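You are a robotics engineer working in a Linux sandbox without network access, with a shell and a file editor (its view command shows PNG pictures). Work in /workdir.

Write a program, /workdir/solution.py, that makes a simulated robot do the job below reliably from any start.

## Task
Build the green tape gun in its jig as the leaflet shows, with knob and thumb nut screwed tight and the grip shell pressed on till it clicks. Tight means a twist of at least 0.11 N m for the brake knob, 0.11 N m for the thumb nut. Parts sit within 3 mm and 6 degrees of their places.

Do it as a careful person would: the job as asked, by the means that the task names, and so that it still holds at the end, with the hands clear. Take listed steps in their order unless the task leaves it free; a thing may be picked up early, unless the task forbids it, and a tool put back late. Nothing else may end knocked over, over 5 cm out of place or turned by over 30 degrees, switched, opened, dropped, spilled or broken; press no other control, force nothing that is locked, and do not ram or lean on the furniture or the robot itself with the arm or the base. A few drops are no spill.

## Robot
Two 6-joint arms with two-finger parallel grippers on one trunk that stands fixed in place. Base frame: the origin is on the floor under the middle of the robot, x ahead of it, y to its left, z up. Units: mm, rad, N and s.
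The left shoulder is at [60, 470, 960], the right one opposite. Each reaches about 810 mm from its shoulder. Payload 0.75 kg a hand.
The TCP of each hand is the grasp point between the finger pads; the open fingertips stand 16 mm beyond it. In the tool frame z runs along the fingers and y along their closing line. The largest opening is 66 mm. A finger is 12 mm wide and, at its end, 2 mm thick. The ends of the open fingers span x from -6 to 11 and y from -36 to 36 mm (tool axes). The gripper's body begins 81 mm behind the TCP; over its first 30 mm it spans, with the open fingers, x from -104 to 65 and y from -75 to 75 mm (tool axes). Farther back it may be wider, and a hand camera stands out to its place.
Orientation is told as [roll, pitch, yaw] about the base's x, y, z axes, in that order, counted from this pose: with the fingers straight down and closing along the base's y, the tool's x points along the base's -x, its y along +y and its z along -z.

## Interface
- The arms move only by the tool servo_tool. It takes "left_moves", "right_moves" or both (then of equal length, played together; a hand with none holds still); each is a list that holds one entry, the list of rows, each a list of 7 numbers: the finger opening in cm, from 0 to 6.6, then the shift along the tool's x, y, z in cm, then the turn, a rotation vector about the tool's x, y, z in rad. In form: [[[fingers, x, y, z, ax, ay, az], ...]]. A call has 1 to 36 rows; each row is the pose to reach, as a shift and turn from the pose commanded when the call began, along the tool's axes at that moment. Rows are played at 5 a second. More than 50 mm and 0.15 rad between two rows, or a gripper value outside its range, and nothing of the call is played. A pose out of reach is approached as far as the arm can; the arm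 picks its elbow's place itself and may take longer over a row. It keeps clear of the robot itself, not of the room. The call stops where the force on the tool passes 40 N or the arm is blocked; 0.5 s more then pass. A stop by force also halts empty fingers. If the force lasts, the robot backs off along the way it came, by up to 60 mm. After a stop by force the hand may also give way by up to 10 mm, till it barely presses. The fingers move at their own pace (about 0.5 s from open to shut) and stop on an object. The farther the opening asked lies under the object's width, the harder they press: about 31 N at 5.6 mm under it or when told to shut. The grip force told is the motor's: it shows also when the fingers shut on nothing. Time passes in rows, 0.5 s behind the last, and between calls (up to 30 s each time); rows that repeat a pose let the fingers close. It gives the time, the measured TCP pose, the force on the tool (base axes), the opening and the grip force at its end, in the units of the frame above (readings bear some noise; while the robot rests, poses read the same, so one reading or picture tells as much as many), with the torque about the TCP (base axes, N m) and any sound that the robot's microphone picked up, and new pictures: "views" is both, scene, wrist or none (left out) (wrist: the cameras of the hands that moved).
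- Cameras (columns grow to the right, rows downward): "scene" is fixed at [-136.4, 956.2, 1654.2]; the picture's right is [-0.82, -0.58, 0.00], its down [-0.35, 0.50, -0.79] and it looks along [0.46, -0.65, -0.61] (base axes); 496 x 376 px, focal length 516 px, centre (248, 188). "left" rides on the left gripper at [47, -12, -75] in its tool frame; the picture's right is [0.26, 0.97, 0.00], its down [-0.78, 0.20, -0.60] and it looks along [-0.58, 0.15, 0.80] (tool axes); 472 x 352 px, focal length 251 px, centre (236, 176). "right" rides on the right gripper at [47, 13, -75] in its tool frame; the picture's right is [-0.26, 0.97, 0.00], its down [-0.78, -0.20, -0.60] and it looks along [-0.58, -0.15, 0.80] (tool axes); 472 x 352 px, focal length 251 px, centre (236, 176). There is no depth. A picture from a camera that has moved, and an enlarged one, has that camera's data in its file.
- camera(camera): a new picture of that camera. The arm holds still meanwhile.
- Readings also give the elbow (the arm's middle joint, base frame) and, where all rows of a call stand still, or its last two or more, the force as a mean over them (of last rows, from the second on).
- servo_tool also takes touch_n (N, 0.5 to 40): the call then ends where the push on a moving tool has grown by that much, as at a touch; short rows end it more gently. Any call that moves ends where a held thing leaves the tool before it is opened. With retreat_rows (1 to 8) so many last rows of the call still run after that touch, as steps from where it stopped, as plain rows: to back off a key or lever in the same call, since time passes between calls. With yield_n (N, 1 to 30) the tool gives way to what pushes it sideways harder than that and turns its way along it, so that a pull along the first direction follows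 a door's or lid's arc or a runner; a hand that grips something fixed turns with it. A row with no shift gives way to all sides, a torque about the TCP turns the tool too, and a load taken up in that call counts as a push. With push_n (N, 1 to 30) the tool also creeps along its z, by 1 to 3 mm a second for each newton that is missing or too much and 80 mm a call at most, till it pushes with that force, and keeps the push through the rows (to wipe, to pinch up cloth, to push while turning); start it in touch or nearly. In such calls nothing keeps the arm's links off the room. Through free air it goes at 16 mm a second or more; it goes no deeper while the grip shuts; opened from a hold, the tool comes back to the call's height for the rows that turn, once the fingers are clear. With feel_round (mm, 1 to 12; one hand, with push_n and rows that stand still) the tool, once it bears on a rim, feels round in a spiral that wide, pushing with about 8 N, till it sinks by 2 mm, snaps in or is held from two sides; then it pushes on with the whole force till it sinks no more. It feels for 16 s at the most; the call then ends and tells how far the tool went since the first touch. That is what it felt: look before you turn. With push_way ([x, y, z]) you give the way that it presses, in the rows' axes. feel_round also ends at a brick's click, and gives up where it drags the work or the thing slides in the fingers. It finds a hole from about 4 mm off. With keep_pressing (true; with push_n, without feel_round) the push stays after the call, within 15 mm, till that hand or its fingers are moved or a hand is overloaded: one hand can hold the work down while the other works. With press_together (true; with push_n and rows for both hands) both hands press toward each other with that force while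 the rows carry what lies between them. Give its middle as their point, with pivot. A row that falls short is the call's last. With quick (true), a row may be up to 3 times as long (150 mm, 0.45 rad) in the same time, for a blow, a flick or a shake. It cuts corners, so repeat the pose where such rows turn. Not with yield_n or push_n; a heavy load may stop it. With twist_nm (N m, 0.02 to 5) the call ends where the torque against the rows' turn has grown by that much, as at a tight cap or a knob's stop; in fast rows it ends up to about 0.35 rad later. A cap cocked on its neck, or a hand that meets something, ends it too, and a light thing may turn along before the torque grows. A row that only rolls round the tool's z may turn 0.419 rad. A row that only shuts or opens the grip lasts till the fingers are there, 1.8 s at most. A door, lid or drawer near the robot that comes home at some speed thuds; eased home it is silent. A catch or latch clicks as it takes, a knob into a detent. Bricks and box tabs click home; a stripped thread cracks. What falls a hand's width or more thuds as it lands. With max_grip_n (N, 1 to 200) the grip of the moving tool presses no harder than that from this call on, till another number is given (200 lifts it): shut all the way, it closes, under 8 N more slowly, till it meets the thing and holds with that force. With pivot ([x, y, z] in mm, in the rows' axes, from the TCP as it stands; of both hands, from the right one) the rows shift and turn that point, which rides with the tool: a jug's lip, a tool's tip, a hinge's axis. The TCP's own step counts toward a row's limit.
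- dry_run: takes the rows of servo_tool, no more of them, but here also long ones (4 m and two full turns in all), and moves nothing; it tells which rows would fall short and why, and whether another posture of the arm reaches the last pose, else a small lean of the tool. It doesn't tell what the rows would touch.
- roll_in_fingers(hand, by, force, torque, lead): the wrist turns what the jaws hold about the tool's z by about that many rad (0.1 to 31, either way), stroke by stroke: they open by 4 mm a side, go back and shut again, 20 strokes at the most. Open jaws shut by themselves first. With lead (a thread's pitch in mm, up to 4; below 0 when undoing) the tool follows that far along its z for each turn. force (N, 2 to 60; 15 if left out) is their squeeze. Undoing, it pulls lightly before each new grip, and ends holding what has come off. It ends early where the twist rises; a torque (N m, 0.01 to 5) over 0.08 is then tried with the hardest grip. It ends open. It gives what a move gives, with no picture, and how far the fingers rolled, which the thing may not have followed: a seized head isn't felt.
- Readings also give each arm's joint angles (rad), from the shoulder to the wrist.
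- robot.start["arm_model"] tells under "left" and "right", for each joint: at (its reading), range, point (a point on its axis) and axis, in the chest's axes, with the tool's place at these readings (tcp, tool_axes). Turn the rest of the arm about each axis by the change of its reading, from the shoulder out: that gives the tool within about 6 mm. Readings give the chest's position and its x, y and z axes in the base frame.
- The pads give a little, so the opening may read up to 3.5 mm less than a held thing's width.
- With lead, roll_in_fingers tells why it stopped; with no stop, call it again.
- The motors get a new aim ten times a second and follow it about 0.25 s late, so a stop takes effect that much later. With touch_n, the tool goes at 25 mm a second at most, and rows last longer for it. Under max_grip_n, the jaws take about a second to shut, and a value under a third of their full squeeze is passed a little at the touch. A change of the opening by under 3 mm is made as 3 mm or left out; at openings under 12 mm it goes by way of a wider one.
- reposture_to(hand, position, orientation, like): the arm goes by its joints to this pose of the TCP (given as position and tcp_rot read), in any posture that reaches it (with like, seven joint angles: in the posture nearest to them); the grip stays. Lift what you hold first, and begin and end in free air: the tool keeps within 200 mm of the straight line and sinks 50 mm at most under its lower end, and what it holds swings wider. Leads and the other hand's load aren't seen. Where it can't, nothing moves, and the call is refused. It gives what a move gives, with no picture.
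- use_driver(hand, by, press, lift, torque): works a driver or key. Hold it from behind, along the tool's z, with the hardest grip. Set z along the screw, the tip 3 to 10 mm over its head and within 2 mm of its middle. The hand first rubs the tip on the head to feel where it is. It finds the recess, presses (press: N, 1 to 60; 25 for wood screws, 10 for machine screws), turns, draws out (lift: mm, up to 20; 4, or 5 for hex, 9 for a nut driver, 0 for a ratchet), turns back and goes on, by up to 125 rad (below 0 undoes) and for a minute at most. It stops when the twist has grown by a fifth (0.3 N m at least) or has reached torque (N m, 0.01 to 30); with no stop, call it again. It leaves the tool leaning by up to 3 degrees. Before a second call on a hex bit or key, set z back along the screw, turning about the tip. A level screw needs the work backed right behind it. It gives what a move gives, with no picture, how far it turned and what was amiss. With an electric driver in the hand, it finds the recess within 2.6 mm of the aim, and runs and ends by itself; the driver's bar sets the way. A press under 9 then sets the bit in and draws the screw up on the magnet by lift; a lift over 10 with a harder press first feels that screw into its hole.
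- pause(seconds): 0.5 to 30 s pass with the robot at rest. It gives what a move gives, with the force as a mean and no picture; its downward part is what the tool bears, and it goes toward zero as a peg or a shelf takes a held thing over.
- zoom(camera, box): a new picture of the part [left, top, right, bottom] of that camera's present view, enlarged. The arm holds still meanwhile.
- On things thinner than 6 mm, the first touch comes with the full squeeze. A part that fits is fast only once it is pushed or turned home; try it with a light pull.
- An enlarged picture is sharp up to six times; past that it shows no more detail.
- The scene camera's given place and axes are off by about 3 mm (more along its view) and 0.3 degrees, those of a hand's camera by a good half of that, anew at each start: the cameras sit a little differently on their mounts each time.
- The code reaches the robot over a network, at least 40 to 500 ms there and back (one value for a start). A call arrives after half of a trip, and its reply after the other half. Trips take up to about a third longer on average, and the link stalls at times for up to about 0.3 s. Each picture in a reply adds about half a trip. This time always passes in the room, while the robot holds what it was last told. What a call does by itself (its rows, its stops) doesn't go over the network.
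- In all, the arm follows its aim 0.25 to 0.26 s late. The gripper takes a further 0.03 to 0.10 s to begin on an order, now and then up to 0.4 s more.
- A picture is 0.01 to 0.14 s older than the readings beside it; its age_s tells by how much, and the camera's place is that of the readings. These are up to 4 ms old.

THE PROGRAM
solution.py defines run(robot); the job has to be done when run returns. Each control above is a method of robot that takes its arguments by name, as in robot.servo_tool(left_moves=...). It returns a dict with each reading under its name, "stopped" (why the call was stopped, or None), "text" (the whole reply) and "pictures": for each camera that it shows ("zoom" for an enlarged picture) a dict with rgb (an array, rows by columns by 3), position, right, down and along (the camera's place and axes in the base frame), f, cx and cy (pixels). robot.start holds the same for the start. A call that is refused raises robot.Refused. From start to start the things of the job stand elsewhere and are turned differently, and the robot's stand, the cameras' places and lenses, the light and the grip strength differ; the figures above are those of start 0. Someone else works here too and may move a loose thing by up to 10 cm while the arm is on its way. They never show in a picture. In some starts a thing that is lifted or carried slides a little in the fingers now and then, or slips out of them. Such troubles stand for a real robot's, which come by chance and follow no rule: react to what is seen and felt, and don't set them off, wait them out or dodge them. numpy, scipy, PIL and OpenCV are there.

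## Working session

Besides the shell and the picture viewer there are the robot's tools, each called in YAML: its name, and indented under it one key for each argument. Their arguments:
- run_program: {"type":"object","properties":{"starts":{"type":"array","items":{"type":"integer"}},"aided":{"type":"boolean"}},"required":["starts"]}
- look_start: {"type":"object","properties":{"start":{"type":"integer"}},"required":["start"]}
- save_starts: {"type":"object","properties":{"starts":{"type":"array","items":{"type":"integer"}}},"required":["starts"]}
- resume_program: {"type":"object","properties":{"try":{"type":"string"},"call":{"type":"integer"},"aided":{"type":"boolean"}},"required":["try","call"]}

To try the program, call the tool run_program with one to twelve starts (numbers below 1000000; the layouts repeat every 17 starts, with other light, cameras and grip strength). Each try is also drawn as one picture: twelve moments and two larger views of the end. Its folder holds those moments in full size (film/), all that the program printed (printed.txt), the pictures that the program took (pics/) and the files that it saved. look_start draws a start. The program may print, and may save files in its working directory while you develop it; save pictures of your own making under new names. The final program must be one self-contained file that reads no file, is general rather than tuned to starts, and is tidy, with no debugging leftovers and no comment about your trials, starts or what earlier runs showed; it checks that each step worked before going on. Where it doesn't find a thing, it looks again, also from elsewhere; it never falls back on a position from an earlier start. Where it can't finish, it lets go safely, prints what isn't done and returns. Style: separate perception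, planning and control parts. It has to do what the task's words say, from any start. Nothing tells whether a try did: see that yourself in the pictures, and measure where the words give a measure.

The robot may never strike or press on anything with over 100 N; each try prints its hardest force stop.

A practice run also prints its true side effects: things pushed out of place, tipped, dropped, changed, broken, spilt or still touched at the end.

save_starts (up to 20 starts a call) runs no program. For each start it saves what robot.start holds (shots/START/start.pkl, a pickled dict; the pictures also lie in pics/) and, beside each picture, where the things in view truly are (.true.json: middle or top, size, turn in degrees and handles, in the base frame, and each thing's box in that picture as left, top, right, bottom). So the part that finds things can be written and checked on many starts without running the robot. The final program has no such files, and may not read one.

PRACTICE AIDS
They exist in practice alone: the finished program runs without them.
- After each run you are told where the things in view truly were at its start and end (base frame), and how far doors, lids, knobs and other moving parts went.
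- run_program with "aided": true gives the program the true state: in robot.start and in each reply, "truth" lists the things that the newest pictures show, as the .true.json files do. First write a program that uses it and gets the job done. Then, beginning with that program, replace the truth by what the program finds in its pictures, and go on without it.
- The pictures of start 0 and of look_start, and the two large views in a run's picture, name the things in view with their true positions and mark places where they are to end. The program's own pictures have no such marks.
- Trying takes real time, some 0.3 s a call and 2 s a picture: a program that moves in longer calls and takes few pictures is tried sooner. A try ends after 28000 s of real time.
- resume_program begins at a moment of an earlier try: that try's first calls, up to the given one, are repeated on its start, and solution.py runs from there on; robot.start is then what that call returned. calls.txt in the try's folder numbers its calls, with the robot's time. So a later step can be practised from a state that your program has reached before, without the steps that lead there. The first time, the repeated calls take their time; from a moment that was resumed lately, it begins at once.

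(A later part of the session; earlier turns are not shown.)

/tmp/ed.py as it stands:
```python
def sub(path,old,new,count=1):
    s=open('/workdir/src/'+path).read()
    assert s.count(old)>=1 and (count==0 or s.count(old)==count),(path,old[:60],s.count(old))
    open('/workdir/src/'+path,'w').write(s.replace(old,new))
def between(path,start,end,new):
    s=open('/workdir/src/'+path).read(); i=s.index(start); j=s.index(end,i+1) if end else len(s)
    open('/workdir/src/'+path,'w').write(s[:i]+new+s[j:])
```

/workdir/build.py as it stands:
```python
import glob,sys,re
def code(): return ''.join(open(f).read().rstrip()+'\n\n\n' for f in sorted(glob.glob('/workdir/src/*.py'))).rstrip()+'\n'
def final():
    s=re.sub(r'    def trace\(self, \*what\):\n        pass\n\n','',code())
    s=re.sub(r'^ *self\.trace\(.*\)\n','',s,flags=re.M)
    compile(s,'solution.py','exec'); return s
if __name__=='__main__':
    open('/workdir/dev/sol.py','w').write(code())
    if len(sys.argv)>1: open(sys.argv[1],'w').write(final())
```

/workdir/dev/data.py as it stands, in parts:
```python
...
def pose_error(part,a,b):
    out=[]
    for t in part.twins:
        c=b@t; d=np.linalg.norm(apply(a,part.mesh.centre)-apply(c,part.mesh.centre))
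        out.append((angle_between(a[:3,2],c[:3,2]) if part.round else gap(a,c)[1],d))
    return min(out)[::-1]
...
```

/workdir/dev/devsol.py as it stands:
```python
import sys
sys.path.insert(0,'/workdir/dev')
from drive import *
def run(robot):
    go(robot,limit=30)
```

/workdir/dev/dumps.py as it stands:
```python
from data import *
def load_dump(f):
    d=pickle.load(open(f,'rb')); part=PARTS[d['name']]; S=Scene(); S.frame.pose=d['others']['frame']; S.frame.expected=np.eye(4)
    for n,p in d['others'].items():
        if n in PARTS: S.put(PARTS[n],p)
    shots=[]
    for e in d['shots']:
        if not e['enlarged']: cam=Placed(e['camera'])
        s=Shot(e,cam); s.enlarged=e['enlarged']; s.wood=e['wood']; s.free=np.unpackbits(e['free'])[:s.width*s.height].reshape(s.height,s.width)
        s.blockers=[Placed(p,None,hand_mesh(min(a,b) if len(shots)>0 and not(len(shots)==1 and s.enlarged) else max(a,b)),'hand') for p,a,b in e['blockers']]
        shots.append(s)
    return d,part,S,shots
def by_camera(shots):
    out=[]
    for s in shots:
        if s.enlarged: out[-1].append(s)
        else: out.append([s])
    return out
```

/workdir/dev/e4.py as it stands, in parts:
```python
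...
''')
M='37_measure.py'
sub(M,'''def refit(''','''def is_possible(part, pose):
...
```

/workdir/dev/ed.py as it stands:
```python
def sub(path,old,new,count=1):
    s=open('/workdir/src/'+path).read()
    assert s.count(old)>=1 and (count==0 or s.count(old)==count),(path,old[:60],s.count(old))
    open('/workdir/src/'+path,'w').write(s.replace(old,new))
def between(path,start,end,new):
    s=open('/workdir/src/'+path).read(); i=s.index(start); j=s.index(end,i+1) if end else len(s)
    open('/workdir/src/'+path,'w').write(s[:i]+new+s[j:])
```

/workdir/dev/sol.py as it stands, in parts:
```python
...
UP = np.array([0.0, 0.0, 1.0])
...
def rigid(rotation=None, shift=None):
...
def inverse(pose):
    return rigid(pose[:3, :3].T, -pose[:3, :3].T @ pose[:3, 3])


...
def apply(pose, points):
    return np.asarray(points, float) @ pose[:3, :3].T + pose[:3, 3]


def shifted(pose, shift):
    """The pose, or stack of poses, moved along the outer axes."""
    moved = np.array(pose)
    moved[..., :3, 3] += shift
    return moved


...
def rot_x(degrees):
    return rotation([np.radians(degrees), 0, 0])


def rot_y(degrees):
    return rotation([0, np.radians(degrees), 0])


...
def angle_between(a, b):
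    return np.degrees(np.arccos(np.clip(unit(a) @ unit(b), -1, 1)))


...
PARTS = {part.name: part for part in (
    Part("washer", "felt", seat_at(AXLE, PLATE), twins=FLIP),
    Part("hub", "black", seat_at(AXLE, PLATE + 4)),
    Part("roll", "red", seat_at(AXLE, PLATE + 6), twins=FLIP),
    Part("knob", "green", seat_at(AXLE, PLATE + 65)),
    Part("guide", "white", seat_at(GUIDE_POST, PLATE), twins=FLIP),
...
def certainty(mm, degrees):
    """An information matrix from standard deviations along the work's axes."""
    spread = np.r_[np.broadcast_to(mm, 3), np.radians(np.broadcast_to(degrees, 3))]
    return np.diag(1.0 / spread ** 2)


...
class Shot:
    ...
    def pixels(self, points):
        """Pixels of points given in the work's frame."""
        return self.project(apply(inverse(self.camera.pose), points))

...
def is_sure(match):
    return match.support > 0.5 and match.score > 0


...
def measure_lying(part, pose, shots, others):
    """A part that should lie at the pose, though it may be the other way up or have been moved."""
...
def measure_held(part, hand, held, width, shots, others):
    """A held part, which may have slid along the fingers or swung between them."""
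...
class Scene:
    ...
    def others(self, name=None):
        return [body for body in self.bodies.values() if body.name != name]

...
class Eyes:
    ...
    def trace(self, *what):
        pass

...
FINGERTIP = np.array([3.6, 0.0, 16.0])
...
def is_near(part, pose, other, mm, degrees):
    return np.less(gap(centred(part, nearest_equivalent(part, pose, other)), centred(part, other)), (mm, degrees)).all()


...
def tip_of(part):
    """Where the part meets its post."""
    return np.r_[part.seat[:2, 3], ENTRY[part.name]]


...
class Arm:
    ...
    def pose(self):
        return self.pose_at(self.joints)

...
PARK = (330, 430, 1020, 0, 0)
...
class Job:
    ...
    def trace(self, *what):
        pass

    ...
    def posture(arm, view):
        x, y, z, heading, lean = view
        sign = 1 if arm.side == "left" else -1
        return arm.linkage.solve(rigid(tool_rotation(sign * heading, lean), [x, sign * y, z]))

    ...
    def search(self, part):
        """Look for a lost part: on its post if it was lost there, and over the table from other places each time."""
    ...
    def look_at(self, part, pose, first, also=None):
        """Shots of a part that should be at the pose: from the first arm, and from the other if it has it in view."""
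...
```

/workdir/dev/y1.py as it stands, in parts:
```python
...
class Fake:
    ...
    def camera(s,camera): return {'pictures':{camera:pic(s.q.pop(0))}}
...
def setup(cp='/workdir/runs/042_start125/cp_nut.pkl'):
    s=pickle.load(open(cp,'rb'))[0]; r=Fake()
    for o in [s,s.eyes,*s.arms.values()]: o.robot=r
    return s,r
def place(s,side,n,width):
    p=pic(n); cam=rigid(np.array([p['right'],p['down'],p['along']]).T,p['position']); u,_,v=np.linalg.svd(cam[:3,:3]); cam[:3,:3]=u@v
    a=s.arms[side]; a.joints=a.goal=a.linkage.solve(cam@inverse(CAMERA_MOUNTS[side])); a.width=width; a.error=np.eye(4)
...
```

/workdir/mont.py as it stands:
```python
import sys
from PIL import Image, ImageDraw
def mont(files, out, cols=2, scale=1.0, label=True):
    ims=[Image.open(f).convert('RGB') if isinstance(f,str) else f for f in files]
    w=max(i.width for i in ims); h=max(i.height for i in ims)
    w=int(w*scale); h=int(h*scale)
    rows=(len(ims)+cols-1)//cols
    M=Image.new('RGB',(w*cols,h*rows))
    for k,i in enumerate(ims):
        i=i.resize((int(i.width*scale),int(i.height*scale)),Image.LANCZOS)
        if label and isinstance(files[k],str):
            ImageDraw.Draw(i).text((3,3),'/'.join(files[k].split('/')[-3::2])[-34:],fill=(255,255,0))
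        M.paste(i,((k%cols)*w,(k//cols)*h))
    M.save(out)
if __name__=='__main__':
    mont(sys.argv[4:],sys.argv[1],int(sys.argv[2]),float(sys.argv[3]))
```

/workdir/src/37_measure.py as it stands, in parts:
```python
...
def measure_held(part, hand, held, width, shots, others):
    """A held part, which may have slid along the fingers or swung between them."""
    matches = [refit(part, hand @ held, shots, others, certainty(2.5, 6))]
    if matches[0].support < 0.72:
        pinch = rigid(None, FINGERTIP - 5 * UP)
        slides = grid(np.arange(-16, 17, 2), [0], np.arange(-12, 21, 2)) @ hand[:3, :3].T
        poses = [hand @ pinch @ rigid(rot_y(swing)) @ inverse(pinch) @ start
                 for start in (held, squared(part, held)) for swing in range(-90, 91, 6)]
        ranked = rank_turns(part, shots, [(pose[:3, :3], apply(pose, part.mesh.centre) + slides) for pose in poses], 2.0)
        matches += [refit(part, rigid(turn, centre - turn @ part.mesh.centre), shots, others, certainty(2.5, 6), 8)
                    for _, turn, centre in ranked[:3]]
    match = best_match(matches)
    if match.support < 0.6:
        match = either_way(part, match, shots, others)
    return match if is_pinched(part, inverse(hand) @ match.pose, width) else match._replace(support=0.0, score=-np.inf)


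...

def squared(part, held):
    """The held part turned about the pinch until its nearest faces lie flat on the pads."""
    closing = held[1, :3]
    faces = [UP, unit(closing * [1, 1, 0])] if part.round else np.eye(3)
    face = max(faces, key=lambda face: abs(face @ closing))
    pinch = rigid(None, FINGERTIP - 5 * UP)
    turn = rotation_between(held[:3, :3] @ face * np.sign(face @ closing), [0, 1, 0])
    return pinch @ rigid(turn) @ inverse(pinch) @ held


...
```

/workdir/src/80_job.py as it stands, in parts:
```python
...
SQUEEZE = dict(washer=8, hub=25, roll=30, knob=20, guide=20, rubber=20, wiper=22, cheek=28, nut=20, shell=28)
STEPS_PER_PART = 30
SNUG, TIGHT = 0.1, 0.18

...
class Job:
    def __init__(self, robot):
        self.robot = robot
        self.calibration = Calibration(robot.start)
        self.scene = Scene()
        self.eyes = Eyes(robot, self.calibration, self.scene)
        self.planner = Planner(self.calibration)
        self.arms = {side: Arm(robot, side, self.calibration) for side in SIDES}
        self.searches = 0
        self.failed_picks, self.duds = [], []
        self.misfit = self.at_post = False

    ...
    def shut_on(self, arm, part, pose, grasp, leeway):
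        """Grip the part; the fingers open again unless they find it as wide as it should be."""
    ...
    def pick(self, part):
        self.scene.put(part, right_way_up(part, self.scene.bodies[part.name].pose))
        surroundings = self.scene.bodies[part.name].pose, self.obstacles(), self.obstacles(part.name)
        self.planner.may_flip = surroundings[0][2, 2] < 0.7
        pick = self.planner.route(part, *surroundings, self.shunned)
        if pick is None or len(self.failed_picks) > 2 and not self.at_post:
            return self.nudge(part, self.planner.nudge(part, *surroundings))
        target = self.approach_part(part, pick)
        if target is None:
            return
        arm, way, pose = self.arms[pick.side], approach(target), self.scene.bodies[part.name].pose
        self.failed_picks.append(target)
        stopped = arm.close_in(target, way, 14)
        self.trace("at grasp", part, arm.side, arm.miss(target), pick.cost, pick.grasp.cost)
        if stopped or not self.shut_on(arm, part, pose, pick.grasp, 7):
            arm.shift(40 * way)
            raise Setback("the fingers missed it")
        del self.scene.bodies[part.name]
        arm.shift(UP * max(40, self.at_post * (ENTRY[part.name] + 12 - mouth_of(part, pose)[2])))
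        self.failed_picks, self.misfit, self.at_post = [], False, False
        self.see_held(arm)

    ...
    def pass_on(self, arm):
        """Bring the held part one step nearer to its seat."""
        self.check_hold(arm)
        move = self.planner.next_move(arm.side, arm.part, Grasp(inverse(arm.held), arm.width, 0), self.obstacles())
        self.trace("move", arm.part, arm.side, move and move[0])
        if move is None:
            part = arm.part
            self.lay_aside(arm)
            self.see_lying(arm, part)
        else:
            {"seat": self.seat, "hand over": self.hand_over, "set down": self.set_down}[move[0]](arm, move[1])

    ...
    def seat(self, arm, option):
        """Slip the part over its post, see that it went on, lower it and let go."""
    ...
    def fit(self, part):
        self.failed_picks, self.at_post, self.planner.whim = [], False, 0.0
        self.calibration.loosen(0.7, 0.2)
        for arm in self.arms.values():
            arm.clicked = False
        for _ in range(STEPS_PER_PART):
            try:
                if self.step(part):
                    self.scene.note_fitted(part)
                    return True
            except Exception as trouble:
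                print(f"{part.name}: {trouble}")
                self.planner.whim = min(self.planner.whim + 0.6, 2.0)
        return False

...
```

View /tmp/m.png

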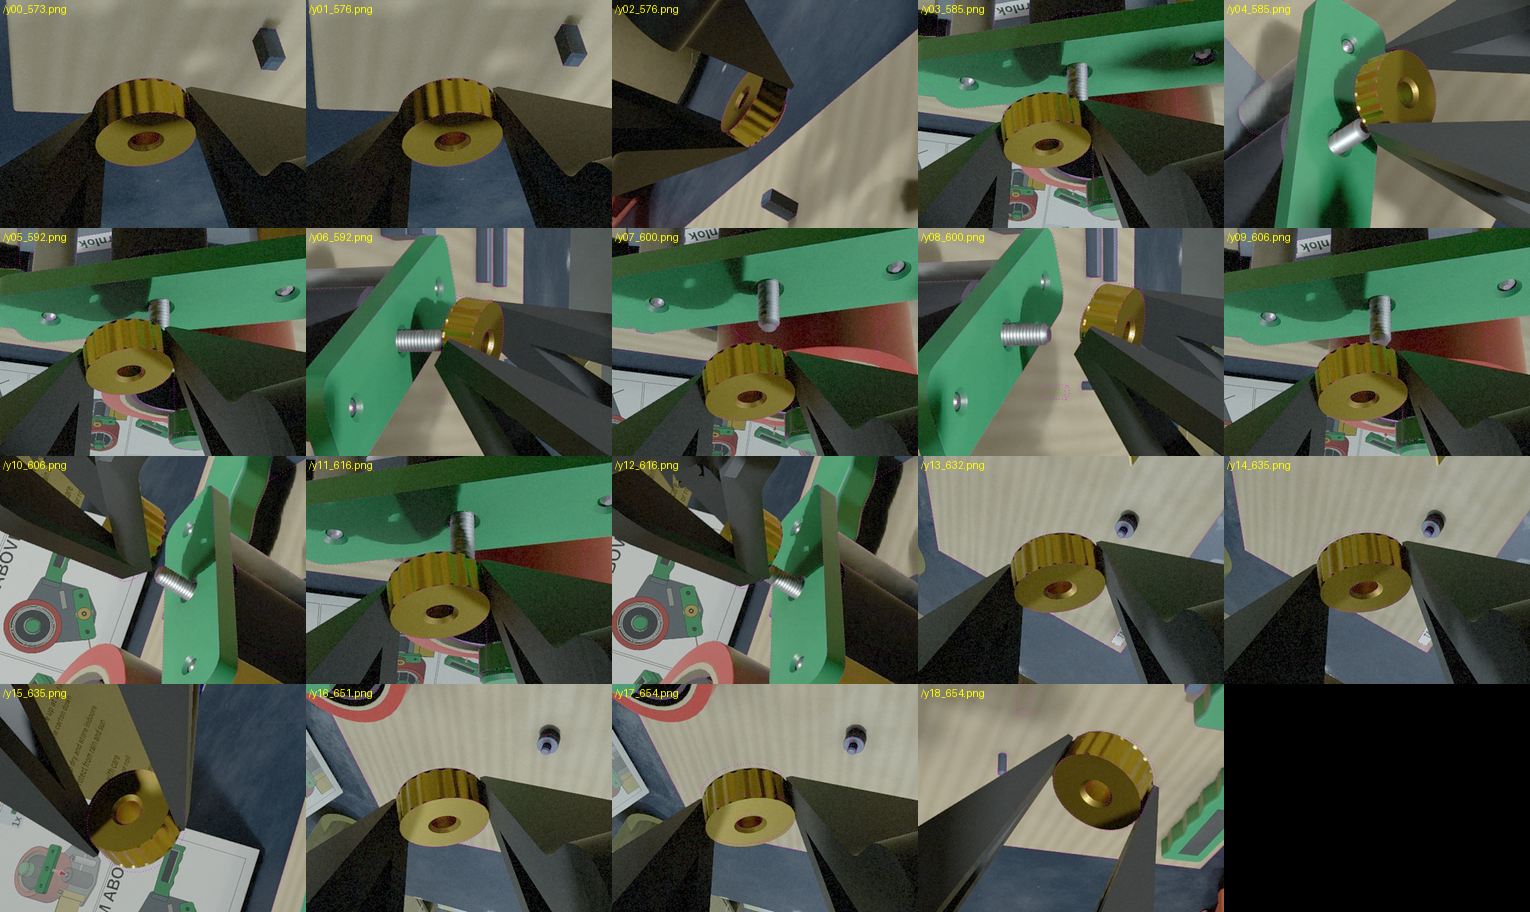

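```bash
cd /workdir/dev && cat > y2.py <<'E'
from y1 import *
s,r=setup(); nut=PARTS['nut']; R=s.arms['right']; s.trace=lambda *a:None
place(s,'right',560,42); s.arms['left'].joints=s.posture(s.arms['left'],PARK)
r.q=[560,561]; pose=s.scene.bodies['nut'].pose
sh=s.look_at(nut,pose,R); mid=rigid(None,nut.mesh.centre)
def ray(shs,c):
    z=[x for x in shs if x.enlarged]
    return [np.round((x.pixels(c)-[x.width/2,x.height/2])*np.linalg.norm(c-x.camera.pose[:3,3])/x.f,1) for x in z]
for name,t in (('same',np.eye(3)),('flip',rot_x(180)),('t15',rot_x(15)),('t30',rot_y(30)),('side',rot_x(90))):
    m=measure_lying(nut,pose@mid@rigid(t)@inverse(mid),sh,s.scene.others('nut')); print('lying',name,f'{m.support:.2f} {m.score:.1f}',apply(m.pose,nut.mesh.centre),m.pose[:3,2],ray(sh,apply(m.pose,nut.mesh.centre)))
m0=measure_lying(nut,pose,sh,s.scene.others('nut'))
del s.scene.bodies['nut']
place(s,'right',573,22.8); held=inverse(R.pose)@shifted(m0.pose,UP*40); held=shifted(held,np.array([3.6,-0.2,14.8])-apply(held,nut.mesh.centre))
for ns in [(573,),(576,578),(585,587),(600,602),(632,),(635,638),(651,),(670,),(688,),(707,)]:
    place(s,'right',ns[0],22.8)
    if len(ns)>1: place(s,'left',ns[1],66)
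    else: s.arms['left'].joints=s.posture(s.arms['left'],PARK)
    r.q=[k for n in ns for k in (n,n+1)]
    sh=s.look_at(nut,R.pose@held,R); H=R.pose
    m=measure_held(nut,H,held,22.8,sh,s.scene.others('nut')); c=apply(m.pose,nut.mesh.centre)
    print(ns,'nut off zoom centre mm',ray(sh,(c+tip_of(nut))/2 if 580<ns[0]<620 else c),'up in tool',np.round(H[2,:3],2),'axis in tool',np.round(m.pose[:3,2]@H[:3,:3],2))
    if ns[0]<580:
      for name,d,t in (('flip',0,rot_x(180)),('y3',[0,3,0],np.eye(3)),('y-6',[0,-6,0],np.eye(3)),('y6',[0,6,0],np.eye(3)),('z6',[-3,0,6],np.eye(3)),('z-6',[3,0,-6],np.eye(3))):
        h0=shifted(held@mid@rigid(t)@inverse(mid),d)
        m=measure_held(nut,H,h0,22.8,sh,s.scene.others('nut')); h=inverse(H)@m.pose
        print('    ',name,f'sup {m.support:.2f} sc {m.score:.1f}','in',apply(h,nut.mesh.centre),f'{angle_between(h[:3,2],held[:3,2]):.0f}')
E
python3 y2.py
```

```text
lying same 0.79 8.4 [ -94.8 -286.9    5.1] [ 0. -0.  1.] [array([1.1, 0.4])]
lying flip 0.79 8.3 [ -94.8 -286.9    5.1] [ 0. -0.  1.] [array([1.1, 0.4])]
lying t15 0.79 8.4 [ -94.8 -286.9    5.1] [ 0. -0.  1.] [array([1.1, 0.4])]
lying t30 0.79 8.4 [ -94.8 -286.9    5.1] [ 0. -0.  1.] [array([1.1, 0.4])]
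lying side 0.80 8.5 [ -94.8 -286.9    5.1] [ 0. -0.  1.] [array([1.1, 0.4])]
(573,) nut off zoom centre mm [array([-2.6,  1.7])] up in tool [-0.5 -0.  -0.9] axis in tool [-0.5 -0.  -0.9]
     flip sup 0.67 sc 3.8 in [ 2.  -0.3 12.7] 180
     y3 sup 0.46 sc 0.5 in [ 1.4  1.5 22.8] 93
     y-6 sup 0.00 sc -inf in [-11.6  -5.   35.4] 15
     y6 sup 0.00 sc -inf in [-10.7   5.2  26.5] 21
     z6 sup 0.76 sc 4.7 in [ 3.4 -0.3 15.3] 0
     z-6 sup 0.76 sc 4.7 in [ 3.6 -0.3 14.9] 0
(576, 578) nut off zoom centre mm [array([-2. ,  1.8]), array([-2.2, -2.3])] up in tool [-0.5 -0.  -0.9] axis in tool [-0.5 -0.  -0.9]
     flip sup 0.48 sc 2.8 in [ 1.9 -0.3 13.2] 180
     y3 sup 0.40 sc 1.4 in [ 2.4  2.3 15.9] 1
     y-6 sup 0.44 sc 0.4 in [ 2.2 -3.9 16.2] 9
     y6 sup 0.45 sc 1.3 in [-2.6  4.7 22.7] 5
     z6 sup 0.74 sc 4.5 in [ 4.   0.2 13.7] 0
     z-6 sup 0.75 sc 4.5 in [ 4.2  0.1 13.5] 0
(585, 587) nut off zoom centre mm [array([-2.9,  1.2]), array([ 0.4, -0.8])] up in tool [-0.6 -0.2 -0.8] axis in tool [-0.5 -0.  -0.9]
(600, 602) nut off zoom centre mm [array([-1.9,  2.8]), array([ 2.4, -2.9])] up in tool [-0.6 -0.2 -0.8] axis in tool [-0.5 -0.  -0.9]
(632,) nut off zoom centre mm [array([-3.9,  0.4])] up in tool [-0.2 -0.5 -0.8] axis in tool [-0.5 -0.  -0.9]
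(635, 638) nut off zoom centre mm [array([-4.2,  0.1]), array([-3.9,  7.2])] up in tool [-0.2 -0.5 -0.8] axis in tool [-0.5 -0.  -0.9]
(651,) nut off zoom centre mm [array([-5. ,  2.3])] up in tool [-0.3 -0.5 -0.8] axis in tool [-0.5  0.  -0.9]
(670,) nut off zoom centre mm [array([-5.6,  2. ])] up in tool [-0.  -0.5 -0.8] axis in tool [-0.5  0.  -0.9]
(688,) nut off zoom centre mm [array([-4.8,  2.1])] up in tool [-0.6 -0.3 -0.7] axis in tool [-0.5 -0.  -0.9]
(707,) nut off zoom centre mm [array([-5.3,  1.6])] up in tool [-0.2 -0.3 -0.9] axis in tool [-0.5 -0.  -0.9]
```

```bash
cd /workdir/dev && grep -n "shut_on" ../src/80_job.py && sed -n '/def shut_on/,/return True/p' ../src/80_job.py && cat > y3.py <<'E'
import sys,re,os
from dumps import *
import sol
rng=np.random.default_rng(1); res={}; t0=time.process_time(); bad=[]
cases=[]
for run in sorted(glob.glob('/workdir/runs/03[89]_*')+glob.glob('/workdir/runs/04[02]_*')):
    for l in open(run+'/trace.txt'):
        m=re.search(r'\] held (\w+) v(\d+) sup (\S+).* w (\S+)',l)
        if m and float(m[3])>0.62: cases.append((f'{run}/v{int(m[2]):03d}.pkl',m[1],float(m[4])))
sel=[cases[i] for i in rng.permutation(len(cases))[:int(sys.argv[1])]]
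for f,name,w in sel:
    d,part,S,shots=load_dump(f)
    for s in shots: s.camera.play=certainty(0.5,0.1)
    held=inverse(d['hand'])@d['pose']
    off=np.array([rng.normal(0,1.2),rng.choice([-1,1])*rng.uniform(2,5),rng.normal(0,1.2)])
    m=measure_held(part,d['hand'],shifted(held,off),w,shots,S.others(name))
    ok=is_sure(m) and is_near(part,m.pose,d['pose'],2.0,5)
    res.setdefault(name,[]).append(ok)
    if not ok: bad.append((f.split('runs/')[1],name,len(shots),off.round(1).tolist(),round(m.support,2),np.round(pose_error(part,m.pose,d['pose']),1).tolist()))
print(len(cases),{k:f'{sum(v)}/{len(v)}' for k,v in res.items()},f'cpu {(time.process_time()-t0)/len(sel):.2f}')
for b in bad[:int(sys.argv[2])]: print(b)
E
python3 y3.py 160 0
```

```text
208:    def shut_on(self, arm, part, pose, grasp, leeway):
249:        if stopped or not self.shut_on(arm, part, pose, pick.grasp, 7):
313:        if not (taken and self.shut_on(taker, part, pose, taking.grasp, 2)):
    def shut_on(self, arm, part, pose, grasp, leeway):
        """Grip the part; the fingers open again unless they find it as wide as it should be."""
        opening = arm.opening
        arm.relax()
        arm.squeeze(SQUEEZE[part.name])
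        self.trace("shut", part, arm.width, grasp.width)
        if not 0.7 * grasp.width - 1 < arm.width < grasp.width + leeway:
            arm.open_to(opening)
            return False
        arm.part, arm.held, arm.span = part, inverse(arm.pose) @ pose, grasp.width
        return True
752 {'shell': '14/20', 'knob': '19/23', 'hub': '11/13', 'guide': '10/15', 'nut': '10/15', 'cheek': '11/14', 'rubber': '7/9', 'washer': '13/16', 'wiper': '11/18', 'roll': '16/17'} cpu 0.97
```

```bash
cd /workdir/dev && python3 - <<'E'
from ed import *
sub('37_measure.py','for start in (held, squared(part, held)) for swing','for start in (held, squared(part, held, width)) for swing')
sub('37_measure.py','''def squared(part, held):
    """The held part turned about the pinch until its nearest faces lie flat on the pads."""''','''def squared(part, held, width):
    """The held part with its nearest faces flat on the pads, and midway between them."""''')
sub('37_measure.py','''    return pinch @ rigid(turn) @ inverse(pinch) @ held
''','''    held = pinch @ rigid(turn) @ inverse(pinch) @ held
    x, y, z = (apply(held, part.mesh.cloud) - FINGERTIP).T
    across = y[(np.abs(x) < 7) & (np.abs(y) < width / 2 + 8) & (np.abs(z + 12) < 13)]
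    return shifted(held, [0, -(across.min() + across.max()) / 2, 0]) if len(across) else held
''')
sub('80_job.py','''    def shut_on(self, arm, part, pose, grasp, leeway):
        """Grip the part; the fingers open again unless they find it as wide as it should be."""''','''    def shut_on(self, arm, part, pose, target, grasp, leeway):
        """Grip the part, which centres it between the fingers; they open again unless it is as wide as it should be."""''')
sub('80_job.py','''        arm.part, arm.held, arm.span = part, inverse(arm.pose) @ pose, grasp.width
''','''        aside = apply(inverse(arm.pose) @ target, FINGERTIP) * [0, 1, 0]
        arm.part, arm.held, arm.span = part, shifted(inverse(arm.pose) @ pose, -aside), grasp.width
''')
sub('80_job.py','self.shut_on(arm, part, pose, pick.grasp, 7)','self.shut_on(arm, part, pose, target, pick.grasp, 7)')
sub('80_job.py','self.shut_on(taker, part, pose, taking.grasp, 2)','self.shut_on(taker, part, pose, target, taking.grasp, 2)')
E
cd .. && python3 build.py && cd dev && python3 y3.py 160 25
```

```text
752 {'shell': '19/20', 'knob': '22/23', 'hub': '12/13', 'guide': '13/15', 'nut': '15/15', 'cheek': '14/14', 'rubber': '9/9', 'washer': '16/16', 'wiper': '18/18', 'roll': '16/17'} cpu 0.96
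('040_start120/v027.pkl', 'guide', 2, [-1.9, 2.6, 0.2], np.float64(0.78), [3.9, 5.9])
('040_start116/v062.pkl', 'shell', 1, [-0.5, 2.9, 1.0], np.float64(0.81), [9.7, 3.9])
('038_start107/v008.pkl', 'hub', 3, [0.3, -2.0, -0.3], np.float64(0.66), [2.3, 1.9])
('038_start108/v012.pkl', 'roll', 1, [0.0, -4.3, -0.5], np.float64(0.72), [5.9, 4.4])
('039_start112/v027.pkl', 'guide', 2, [1.3, 3.4, -0.3], np.float64(0.64), [3.7, 2.5])
('039_start110/v018.pkl', 'knob', 2, [-3.5, 2.1, 0.7], np.float64(0.71), [0.3, 5.2])
```

```bash
cd /workdir/dev && sed -n '/def pass_on/,/move\[1\]/p' ../src/80_job.py && python3 - <<'E'
from ed import *
sub('80_job.py','STEPS_PER_PART = 30\n','STEPS_PER_PART, SETBACKS_PER_GRIP = 30, 4\n')
sub('80_job.py','        self.searches = 0\n        self.failed_picks','        self.searches = self.setbacks = 0\n        self.failed_picks')
sub('80_job.py','''        self.failed_picks, self.misfit, self.at_post = [], False, False
''','''        self.failed_picks, self.misfit, self.at_post, self.setbacks = [], False, False, 0
''')
sub('80_job.py','''        """Bring the held part one step nearer to its seat."""''','''        """Bring the held part one step nearer to its seat; one that gets no further is laid down, to be taken afresh."""''')
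sub('80_job.py','''        if move is None:
''','''        if move is None or self.setbacks == SETBACKS_PER_GRIP:
''')
sub('80_job.py','''                self.planner.whim = min(''','''                self.setbacks += 1
                self.planner.whim = min(''')
E
cd .. && python3 build.py && cd dev && sed -e 's/rng.choice(\[-1,1\])\*rng.uniform(2,5)/rng.normal(0,0.5)/; s/>0.62/>0.45/; s/default_rng(1)/default_rng(2)/' y3.py > y4.py && python3 y4.py 200 25
```

```text
    def pass_on(self, arm):
        """Bring the held part one step nearer to its seat."""
        self.check_hold(arm)
        move = self.planner.next_move(arm.side, arm.part, Grasp(inverse(arm.held), arm.width, 0), self.obstacles())
        self.trace("move", arm.part, arm.side, move and move[0])
        if move is None:
            part = arm.part
            self.lay_aside(arm)
            self.see_lying(arm, part)
        else:
            {"seat": self.seat, "hand over": self.hand_over, "set down": self.set_down}[move[0]](arm, move[1])
803 {'wiper': '18/19', 'shell': '32/32', 'knob': '12/12', 'roll': '16/16', 'nut': '19/19', 'washer': '26/26', 'guide': '17/19', 'rubber': '16/16', 'cheek': '21/21', 'hub': '20/20'} cpu 0.80
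('039_start110/v035.pkl', 'guide', 4, [-1.8, -0.8, -0.3], np.float64(0.7), [1.8, 5.3])
('040_start122/v024.pkl', 'guide', 2, [1.0, -0.1, -0.5], np.float64(0.79), [8.0, 9.3])
('038_start106/v036.pkl', 'wiper', 2, [0.1, 0.5, -0.9], np.float64(0.8), [2.8, 6.6])
```

```bash
cd /workdir && cp dev/devsol.py solution.py
```

```text
(no output)
```

run_program:
  starts: [129,130,131,132,133,134]
  aided: false

```text
start 129: the program ran to its end; ended at 1611 s after 726 calls; force stops 0; side effects: none; picture: runs/043_start129/film.png
truly, at the start (base frame, mm): felt washer middle [480.0, 225.0, 765.0], turned -90.0 degrees; tape hub middle [495.0, 325.0, 784.0], turned -90.0 degrees; red tape roll middle [633.0, 357.0, 778.0], turned 143.0 degrees; rubber roller middle [551.0, -113.0, 780.0], turned -137.0 degrees; guide roller middle [659.0, -129.0, 780.0], turned -20.0 degrees; tape wiper middle [681.0, -251.0, 759.0], turned 87.0 degrees; cheek plate middle [580.0, -205.0, 765.0], turned -90.0 degrees; brake knob middle [607.0, 225.0, 762.0], turned -172.0 degrees; thumb nut middle [459.0, -234.0, 760.0], turned -3.0 degrees; grip shell middle [502.0, -313.0, 755.0], turned -1.0 degrees; tape gun board middle [555.0, 50.0, 757.0], turned -90.0 degrees; tape gun frame middle [564.0, 39.0, 793.0], turned -90.0 degrees
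truly, at the end (base frame, mm): tape hub middle [601.0, 124.0, 791.0], turned -165.0 degrees; red tape roll middle [601.0, 123.0, 788.0], turned 129.0 degrees; tape wiper middle [498.0, 122.0, 783.0], turned -62.0 degrees; cheek plate middle [523.0, 74.0, 812.0], turned -62.0 degrees; brake knob middle [601.0, 123.0, 830.0], turned -151.0 degrees; thumb nut middle [523.0, 74.0, 822.0], turned 91.0 degrees; grip shell middle [596.0, -25.0, 790.0], turned -90.0 degrees
truly, parts that move: orange gun brake knob turns from 0 (shut) to 180 (open) degrees: 0 at the start, 0 to 0 on the way, 0 at the end; orange gun hub turns from 0 (shut) to 360 (open) degrees: -0 at the start, -0 to -0 on the way, -0 at the end; orange gun tape guide turns from 0 (shut) to 38 (open) degrees: -0.2 at the start, -0.2 to -0.2 on the way, -0.2 at the end; orange gun roller turns from 0 (shut) to 360 (open) degrees: -0 at the start, -0 to -0 on the way, -0 at the end
shell: not where it was
shell: it did not go onto its post
LEFT [] calls 726 cpu 199

start 130: the program ran to its end; ended at 1905 s after 801 calls; force stops 0; side effects: none; picture: runs/043_start130/film.png
truly, at the start (base frame, mm): felt washer middle [480.0, 175.0, 765.0], turned -90.0 degrees; tape hub middle [450.0, 270.0, 784.0], turned 79.0 degrees; red tape roll middle [628.0, 317.0, 778.0], turned -114.0 degrees; rubber roller middle [495.0, -160.0, 780.0], turned -90.0 degrees; guide roller middle [653.0, -123.0, 780.0], turned -83.0 degrees; tape wiper middle [578.0, -350.0, 759.0], turned 152.0 degrees; cheek plate middle [580.0, -255.0, 765.0], turned -90.0 degrees; brake knob middle [546.0, 161.0, 762.0], turned -120.0 degrees; thumb nut middle [397.0, -255.0, 746.0], turned 164.0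 degrees; grip shell middle [674.0, -258.0, 761.0], turned -14.0 degrees; tape gun frame middle [564.0, -11.0, 793.0], turned -90.0 degrees; tape gun board middle [555.0, 0.0, 757.0], turned -90.0 degrees
truly, at the end (base frame, mm): tape hub middle [600.0, 75.0, 791.0], turned -1.0 degrees; red tape roll middle [600.0, 75.0, 788.0], turned -98.0 degrees; rubber roller middle [521.0, 25.0, 783.0], turned -92.0 degrees; guide roller middle [538.0, -6.0, 783.0], turned -28.0 degrees; tape wiper middle [496.0, 73.0, 783.0], turned -62.0 degrees; cheek plate middle [522.0, 26.0, 812.0], turned -62.0 degrees; brake knob middle [600.0, 75.0, 830.0], turned -94.0 degrees; thumb nut middle [522.0, 26.0, 822.0], turned -49.0 degrees; grip shell middle [595.0, -73.0, 790.0], turned -90.0 degrees
truly, parts that move: orange gun brake knob turns from 0 (shut) to 180 (open) degrees: 0 at the start, 0 to 0 on the way, 0 at the end; orange gun hub turns from 0 (shut) to 360 (open) degrees: -0 at the start, -0 to -0 on the way, -0 at the end; orange gun tape guide turns from 0 (shut) to 38 (open) degrees: -0.2 at the start, -0.2 to -0.2 on the way, -0.2 at the end; orange gun roller turns from 0 (shut) to 360 (open) degrees: -0 at the start, -0 to -0 on the way, -0 at the end; first clear tape length turns from 0 (shut) to 140 (open) degrees: -0 at the start, -0 to -0 on the way, -0 at the end; second clear tape length turns from 0 (shut) to 140 (open) degrees: 0 at the start, 0 to 0 on the way, 0 at the end
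roll: slipped out of the fingers
nut: it did not go onto its post
nut: it did not go onto its post
LEFT [] calls 801 cpu 199

start 131: the program ran to its end; ended at 1730 s after 692 calls; force stops 0; side effects: none; picture: runs/043_start131/film.png
truly, at the start (base frame, mm): felt washer middle [480.0, 125.0, 765.0], turned -90.0 degrees; tape hub middle [453.0, 269.0, 784.0], turned 127.0 degrees; red tape roll middle [603.0, 311.0, 776.0], turned 96.0 degrees; rubber roller middle [653.0, -273.0, 780.0], turned -28.0 degrees; guide roller middle [540.0, -273.0, 780.0], turned -180.0 degrees; tape wiper middle [505.0, -384.0, 759.0], turned -164.0 degrees; cheek plate middle [580.0, -305.0, 765.0], turned -90.0 degrees; brake knob middle [631.0, 139.0, 762.0], turned 10.0 degrees; thumb nut middle [410.0, 154.0, 752.0], turned -91.0 degrees; grip shell middle [664.0, -384.0, 761.0], turned -177.0 degrees; tape gun frame middle [564.0, -61.0, 793.0], turned -90.0 degrees; tape gun board middle [555.0, -50.0, 757.0], turned -90.0 degrees
truly, at the end (base frame, mm): tape hub middle [600.0, 24.0, 791.0], turned -171.0 degrees; red tape roll middle [600.0, 24.0, 788.0], turned 12.0 degrees; rubber roller middle [522.0, -25.0, 783.0], turned 54.0 degrees; guide roller middle [539.0, -56.0, 783.0], turned -106.0 degrees; tape wiper middle [497.0, 23.0, 783.0], turned -62.0 degrees; cheek plate middle [522.0, -25.0, 812.0], turned -63.0 degrees; brake knob middle [601.0, 24.0, 830.0], turned 21.0 degrees; thumb nut middle [522.0, -25.0, 822.0], turned -89.0 degrees; grip shell middle [595.0, -124.0, 790.0], turned -91.0 degrees
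truly, parts that move: orange gun brake knob turns from 0 (shut) to 180 (open) degrees: 0 at the start, 0 to 0 on the way, 0 at the end; orange gun hub turns from 0 (shut) to 360 (open) degrees: -0 at the start, -0 to -0 on the way, -0 at the end; orange gun tape guide turns from 0 (shut) to 38 (open) degrees: -0.2 at the start, -0.2 to -0.2 on the way, -0.2 at the end; first clear tape length turns from 0 (shut) to 140 (open) degrees: -0 at the start, -0 to -0 on the way, -0 at the end; second clear tape length turns from 0 (shut) to 140 (open) degrees: 0 at the start, 0 to 0 on the way, 0 at the end; orange gun roller turns from 0 (shut) to 360 (open) degrees: -0 at the start, -0 to -0 on the way, -0 at the end; orange gun wiper turns from -20 (shut) to 50 (open) degrees: 0 at the start, 0 to 0 on the way, 0 at the end
LEFT [] calls 692 cpu 210

start 132: the program ran to its end; ended at 1797 s after 699 calls; force stops 0; side effects: none; picture: runs/043_start132/film.png
truly, at the start (base frame, mm): felt washer middle [480.0, 125.0, 765.0], turned -90.0 degrees; tape hub middle [447.0, 314.0, 782.0], turned -28.0 degrees; red tape roll middle [631.0, 260.0, 778.0], turned -19.0 degrees; rubber roller middle [495.0, -210.0, 780.0], turned -90.0 degrees; guide roller middle [582.0, -208.0, 780.0], turned -103.0 degrees; tape wiper middle [544.0, -306.0, 763.0], turned -128.0 degrees; cheek plate middle [581.0, -306.0, 767.0], turned -90.0 degrees; brake knob middle [616.0, 111.0, 762.0], turned 1.0 degrees; thumb nut middle [442.0, -63.0, 760.0], turned -104.0 degrees; grip shell middle [666.0, -374.0, 761.0], turned -110.0 degrees; tape gun board middle [555.0, -50.0, 757.0], turned -90.0 degrees; tape gun frame middle [564.0, -61.0, 793.0], turned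 -90.0 degrees
truly, at the end (base frame, mm): tape hub middle [599.0, 24.0, 791.0], turned -157.0 degrees; red tape roll middle [600.0, 24.0, 788.0], turned -81.0 degrees; rubber roller middle [522.0, -26.0, 783.0], turned -65.0 degrees; guide roller middle [538.0, -57.0, 783.0], turned -106.0 degrees; tape wiper middle [497.0, 21.0, 783.0], turned -62.0 degrees; cheek plate middle [522.0, -26.0, 812.0], turned -62.0 degrees; brake knob middle [600.0, 24.0, 830.0], turned 37.0 degrees; thumb nut middle [522.0, -26.0, 822.0], turned 162.0 degrees; grip shell middle [596.0, -124.0, 790.0], turned -90.0 degrees
truly, parts that move: orange gun brake knob turns from 0 (shut) to 180 (open) degrees: 0 at the start, 0 to 0 on the way, 0 at the end; orange gun hub turns from 0 (shut) to 360 (open) degrees: -0 at the start, -0 to -0 on the way, -0 at the end; orange gun tape guide turns from 0 (shut) to 38 (open) degrees: -0.2 at the start, -0.2 to -0.2 on the way, -0.2 at the end; first clear tape length turns from 0 (shut) to 140 (open) degrees: -0 at the start, -0 to -0 on the way, -0 at the end; orange gun roller turns from 0 (shut) to 360 (open) degrees: -0 at the start, -0 to -0 on the way, -0 at the end
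rubber: not where it was
LEFT [] calls 699 cpu 188

start 133: the program ran to its end; ended at 2092 s after 848 calls; force stops 0; side effects: none; picture: runs/043_start133/film.png
truly, at the start (base frame, mm): felt washer middle [480.0, 225.0, 765.0], turned -90.0 degrees; tape hub middle [408.0, 96.0, 781.0], turned -155.0 degrees; red tape roll middle [526.0, 396.0, 778.0], turned -57.0 degrees; rubber roller middle [495.0, -110.0, 780.0], turned -90.0 degrees; guide roller middle [535.0, -166.0, 780.0], turned 20.0 degrees; tape wiper middle [577.0, -321.0, 765.0], turned 11.0 degrees; cheek plate middle [580.0, -205.0, 765.0], turned -90.0 degrees; brake knob middle [661.0, 213.0, 762.0], turned -138.0 degrees; thumb nut middle [465.0, -297.0, 760.0], turned 81.0 degrees; grip shell middle [700.0, -288.0, 755.0], turned -102.0 degrees; tape gun board middle [555.0, 50.0, 757.0], turned -90.0 degrees; tape gun frame middle [564.0, 39.0, 793.0], turned -90.0 degrees
truly, at the end (base frame, mm): tape hub middle [599.0, 125.0, 791.0], turned -44.0 degrees; red tape roll middle [599.0, 124.0, 788.0], turned -109.0 degrees; rubber roller middle [522.0, 73.0, 783.0], turned -100.0 degrees; guide roller middle [539.0, 43.0, 783.0], turned -25.0 degrees; cheek plate middle [522.0, 74.0, 812.0], turned -61.0 degrees; brake knob middle [600.0, 125.0, 830.0], turned -138.0 degrees; thumb nut middle [522.0, 74.0, 822.0], turned 22.0 degrees; grip shell middle [597.0, -23.0, 790.0], turned -89.0 degrees
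truly, parts that move: orange gun brake knob turns from 0 (shut) to 180 (open) degrees: 0 at the start, 0 to 0 on the way, 0 at the end; orange gun hub turns from 0 (shut) to 360 (open) degrees: -0 at the start, -0 to -0 on the way, -0 at the end; first clear tape length turns from 0 (shut) to 140 (open) degrees: -0 at the start, -0 to -0 on the way, -0 at the end; second clear tape length turns from 0 (shut) to 140 (open) degrees: 0 at the start, 0 to 0 on the way, 0 at the end; orange gun tape guide turns from 0 (shut) to 38 (open) degrees: -0.2 at the start, -0.2 to -0.2 on the way, -0.2 at the end; orange gun roller turns from 0 (shut) to 360 (open) degrees: -0 at the start, -0 to -0 on the way, -0 at the end; orange gun wiper turns from -20 (shut) to 50 (open) degrees: 0 at the start, 0 to 0 on the way, 0 at the end
nut: slipped out of the fingers
shell: not where it was
shell: not where it was
shell: it did not go onto its post
LEFT [] calls 848 cpu 269

start 134: the program ran to its end; ended at 1664 s after 739 calls; force stops 0; side effects: none; picture: runs/043_start134/film.png
truly, at the start (base frame, mm): felt washer middle [480.0, 125.0, 765.0], turned -90.0 degrees; tape hub middle [457.0, 223.0, 784.0], turned 73.0 degrees; red tape roll middle [624.0, 318.0, 775.0], turned -28.0 degrees; rubber roller middle [508.0, -225.0, 780.0], turned -107.0 degrees; guide roller middle [710.0, -186.0, 761.0], turned 36.0 degrees; tape wiper middle [490.0, -350.0, 779.0], turned 0.0 degrees; cheek plate middle [580.0, -305.0, 765.0], turned -90.0 degrees; brake knob middle [610.0, 128.0, 762.0], turned -14.0 degrees; thumb nut middle [387.0, -30.0, 746.0], turned -1.0 degrees; grip shell middle [667.0, -283.0, 761.0], turned -109.0 degrees; tape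 gun board middle [555.0, -50.0, 757.0], turned -90.0 degrees; tape gun frame middle [564.0, -61.0, 793.0], turned -90.0 degrees
truly, at the end (base frame, mm): tape hub middle [600.0, 25.0, 791.0], turned 141.0 degrees; red tape roll middle [600.0, 25.0, 788.0], turned -116.0 degrees; rubber roller middle [522.0, -25.0, 783.0], turned -101.0 degrees; guide roller middle [539.0, -56.0, 783.0], turned 108.0 degrees; tape wiper middle [497.0, 22.0, 783.0], turned -63.0 degrees; cheek plate middle [522.0, -25.0, 812.0], turned -61.0 degrees; brake knob middle [600.0, 25.0, 830.0], turned -13.0 degrees; thumb nut middle [522.0, -25.0, 822.0], turned -69.0 degrees; grip shell middle [596.0, -123.0, 790.0], turned -90.0 degrees
truly, parts that move: clear tape end turns from 0 (shut) to 140 (open) degrees: 0 at the start, 0 to 0 on the way, 0 at the end; orange gun brake knob turns from 0 (shut) to 180 (open) degrees: 0 at the start, 0 to 0 on the way, 0 at the end; orange gun hub turns from 0 (shut) to 360 (open) degrees: -0 at the start, -0 to -0 on the way, -0 at the end; orange gun tape guide turns from 0 (shut) to 38 (open) degrees: -0.2 at the start, -0.2 to -0.2 on the way, -0.2 at the end; first clear tape length turns from 0 (shut) to 140 (open) degrees: -0 at the start, -0 to -0 on the way, -0 at the end; second clear tape length turns from 0 (shut) to 140 (open) degrees: 0 at the start, 0 to 0 on the way, 0 at the end; orange gun roller turns from 0 (shut) to 360 (open) degrees: -0 at the start, -0 to -0 on the way, -0 at the end
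LEFT [] calls 739 cpu 195
```

```bash
cd /workdir && ./odd.py 043 1.5 | grep -v "unregistered\|move wiper\|move cheek"; grep -n " nut" runs/043_start130/trace.txt | grep -v "turned\|stroke" | cut -c1-140 | head -70
```

```text
##### 043_start129
[87 173s] at grasp hub left [2.8 -1.6 2.6] 1.1 0.0
[378 847s] at grasp wiper right [-0.4 1.1 0.1] 5.5 1.5
[599 1356s] seen shell v57 sup 0.39 sc 0.0 [-52.1 -364.8 -6.6] t 150 n2
[604 1366s] seen shell v58 sup 0.48 sc 0.0 [-72.1 -376.4 2.8] t 1 n4
!! shell: not where it was
[638 1460s] at grasp shell right [0.3 0.6 1.3] 3.5 0.9
[665 1509s] lower shell 9 [-2.7 -2.1 3.2]
!! shell: it did not go onto its post
!! LEFT [] calls 726 cpu 199
was47/28 hub143/75 rol220/120 kno291/164 gui661/269 rub739/319 wip819/370 che937/433 nut1023/491 she1338/594 1602
##### 043_start130
<131 servo_tool> stopped in row 7 (left hand): the held thing left the tool; the commanded pose is now the measured one
!! roll: slipped out of the fingers
[428 1014s] lower rubber 9 [-1.1 -0.9 -6.4]
[453 1060s] at grasp wiper right [0.9 -0.7 1.2] 3.2 1.3
!! nut: it did not go onto its post
!! nut: it did not go onto its post
[733 1764s] move shell right set down
[786 1865s] seen shell v70 sup 0.55 sc 6.4 [41.6 -72.7 36.6] t 0 n4
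!! LEFT [] calls 801 cpu 199
was52/28 hub159/78 rol243/122 kno391/195 gui823/325 rub917/378 wip1032/444 che1151/506 nut1257/565 she1724/715 1896
##### 043_start131
[73 171s] seen hub v6 sup 0.55 sc 3.5 [-102.3 317.6 30.9] t 0 n1
[311 811s] held guide v28 sup 0.49 sc 3.4 [-15.9 -5.6 95.8] t 0 n4 in [10.3 -0.1 23.5] w 12.9
[317 826s] held guide v29 sup 0.52 sc 1.7 [-16.4 -6.9 92.4] t 1 n4 in [10.3 -0.1 23.5] w 12.9
[324 837s] held guide v30 sup 0.57 sc 2.1 [-16.5 -4.1 86.8] t 1 n4 in [10.1 -0.1 23.9] w 12.9
[473 1133s] at grasp cheek right [3.9 1.3 4.6] 1.9 0.0
[534 1247s] at grasp nut left [-0.8 0.9 0.5] 3.4 0.5
[547 1271s] held nut v57 sup 0.52 sc 2.0 [-31.7 26.3 85. ] t 1 n4 in [6.2 0.3 13.1] w 23.0
!! LEFT [] calls 692 cpu 210
was55/28 hub154/70 rol244/111 kno327/151 gui751/285 rub867/343 wip972/403 che1097/460 nut1220/527 she1616/639 1721
##### 043_start132
[340 884s] seen rubber v29 sup 0.13 sc 0.0 [-58.8 -158.8 22.7] t 0 n2
[345 892s] seen rubber v30 sup 0.15 sc 0.0 [-62.1 -161.1 28.7] t 0 n4
!! rubber: not where it was
[418 1057s] at grasp wiper right [-1.8 0.2 -0.6] 3.6 1.3
!! LEFT [] calls 699 cpu 188
was56/28 hub172/80 rol266/123 kno343/159 gui782/294 rub865/335 wip1030/411 che1166/471 nut1280/528 she1691/653 1786
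##### 043_start133
[422 1003s] seen wiper v38 sup 0.51 sc 0.0 [-90.9 -99.7 29.4] t 0 n2
<536 servo_tool> stopped in row 7 (right hand): the held thing left the tool; the commanded pose is now the measured one
!! nut: slipped out of the fingers
[681 1692s] seen shell v61 sup 0.47 sc 0.0 [135.2 -358.5 3.1] t 180 n2
[683 1692s] seen shell v62 sup 0.23 sc 0.0 [104.2 -319.5 4.8] t 180 n2
!! shell: not where it was
[721 1802s] seen shell v67 sup 0.52 sc 0.0 [164.3 -356.5 5. ] t 50 n2
[723 1802s] seen shell v68 sup 0.54 sc 0.0 [143. -354.6 -1.6] t 145 n2
!! shell: not where it was
[755 1901s] at grasp shell right [-0.8 0.1 -1.3] 6.2 0
[779 1957s] lower shell 9 [-13.4 12.2 2.5]
!! shell: it did not go onto its post
[784 1963s] move shell right set down
[802 2014s] at grasp shell right [0. 0.5 0.4] 3.5 1.5
!! LEFT [] calls 848 cpu 269
was54/28 hub158/74 rol244/115 kno343/167 gui722/277 rub811/323 wip920/387 che1093/471 nut1191/525 she1639/661 2081
##### 043_start134
[323 765s] at grasp guide right [-0.9 -1. -0.6] 3.2 0.0
[328 770s] move guide right hand over
[604 1240s] held nut v60 sup 0.55 sc 2.4 [-32.4 25.8 77.1] t 2 n4 in [3.7 -0.3 13.7] w 22.9
!! LEFT [] calls 739 cpu 195
was48/28 hub164/88 rol242/128 kno323/173 gui741/315 rub864/388 wip929/431 che1064/508 nut1173/573 she1561/684 1654
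9:[28 52s] found nut [-158.8 -255.4   -7.7]
245:== checkpoint nut call 565 cpu 148
247:[569 1274s] seen nut v51 sup 0.79 sc 8.2 [-157.5 -256.9   -7.7] tilt 0  n2
248:[575 1286s] at grasp nut right [0.7 0.1 1.2] 1.6 0.3
249:[577 1288s] shut nut 23.0 24
250:[580 1290s] held nut v52 sup 0.73 sc 4.9 [-158.8 -258.2   29.1] tilt 2  n2 in [ 3.1 -0.  15.2] w 23.0
251:[580 1290s] move nut right seat
252:[588 1310s] held nut v53 sup 0.67 sc 4.2 [-32.8  26.3  79. ] tilt 2  n4 in [ 2.2 -0.5 16.7] w 23.0
253:[588 1310s] line up nut [ 0.3 -0.6  6.4] 1.5
254:[593 1323s] lower nut 0 [1.4 2.3 3.8]
255:[597 1323s] held nut v54 sup 0.69 sc 4.0 [-31.3  27.5  79.5] tilt 0  n4 in [ 2.8 -0.1 15.1] w 23.0
256:[598 1329s] lower nut 0 [2.3 2.  4.1]
257:[602 1329s] held nut v55 sup 0.68 sc 3.9 [-30.9  27.3  78.5] tilt 6  n4 in [ 3.1 -0.2 14.6] w 23.0
258:!! nut: it did not go onto its post
259:[603 1335s] move nut right seat
260:[612 1355s] held nut v56 sup 0.69 sc 4.6 [-31.2  25.3  77.8] tilt 1  n4 in [ 3.3 -0.1 14.1] w 23.0
261:[612 1355s] line up nut [-1.  -0.1  7.6] 0.9
262:[617 1368s] lower nut 0 [2.1 2.6 3.4]
263:[621 1368s] held nut v57 sup 0.64 sc 4.3 [-29.3  28.1  80.5] tilt 1  n4 in [ 2.9 -0.  14.7] w 23.0
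264:!! nut: it did not go onto its post
265:[622 1374s] move nut right seat
266:[630 1396s] held nut v58 sup 0.69 sc 5.0 [-30.4  26.6  79.7] tilt 1  n4 in [ 3.2 -0.1 14.3] w 23.0
267:[630 1396s] line up nut [-2.1 -1.   5.8] 1.0
268:[635 1410s] lower nut 0 [ 1.1 -0.3  1.8]
269:[639 1410s] held nut v59 sup 0.67 sc 4.4 [-31.6  26.2  78.5] tilt 1  n4 in [ 3.1 -0.3 14.8] w 23.0
270:[640 1415s] lower nut 0 [-0.3  1.1  2.1]
271:[648 1420s] seen nut v60 sup 0.71 sc 6.5 [-31.7  25.9  73.9] tilt 1  n4
318:[715 1724s] seen nut v61 sup 0.71 sc 6.3 [-33.   25.9  68.2] tilt 1  n4
```

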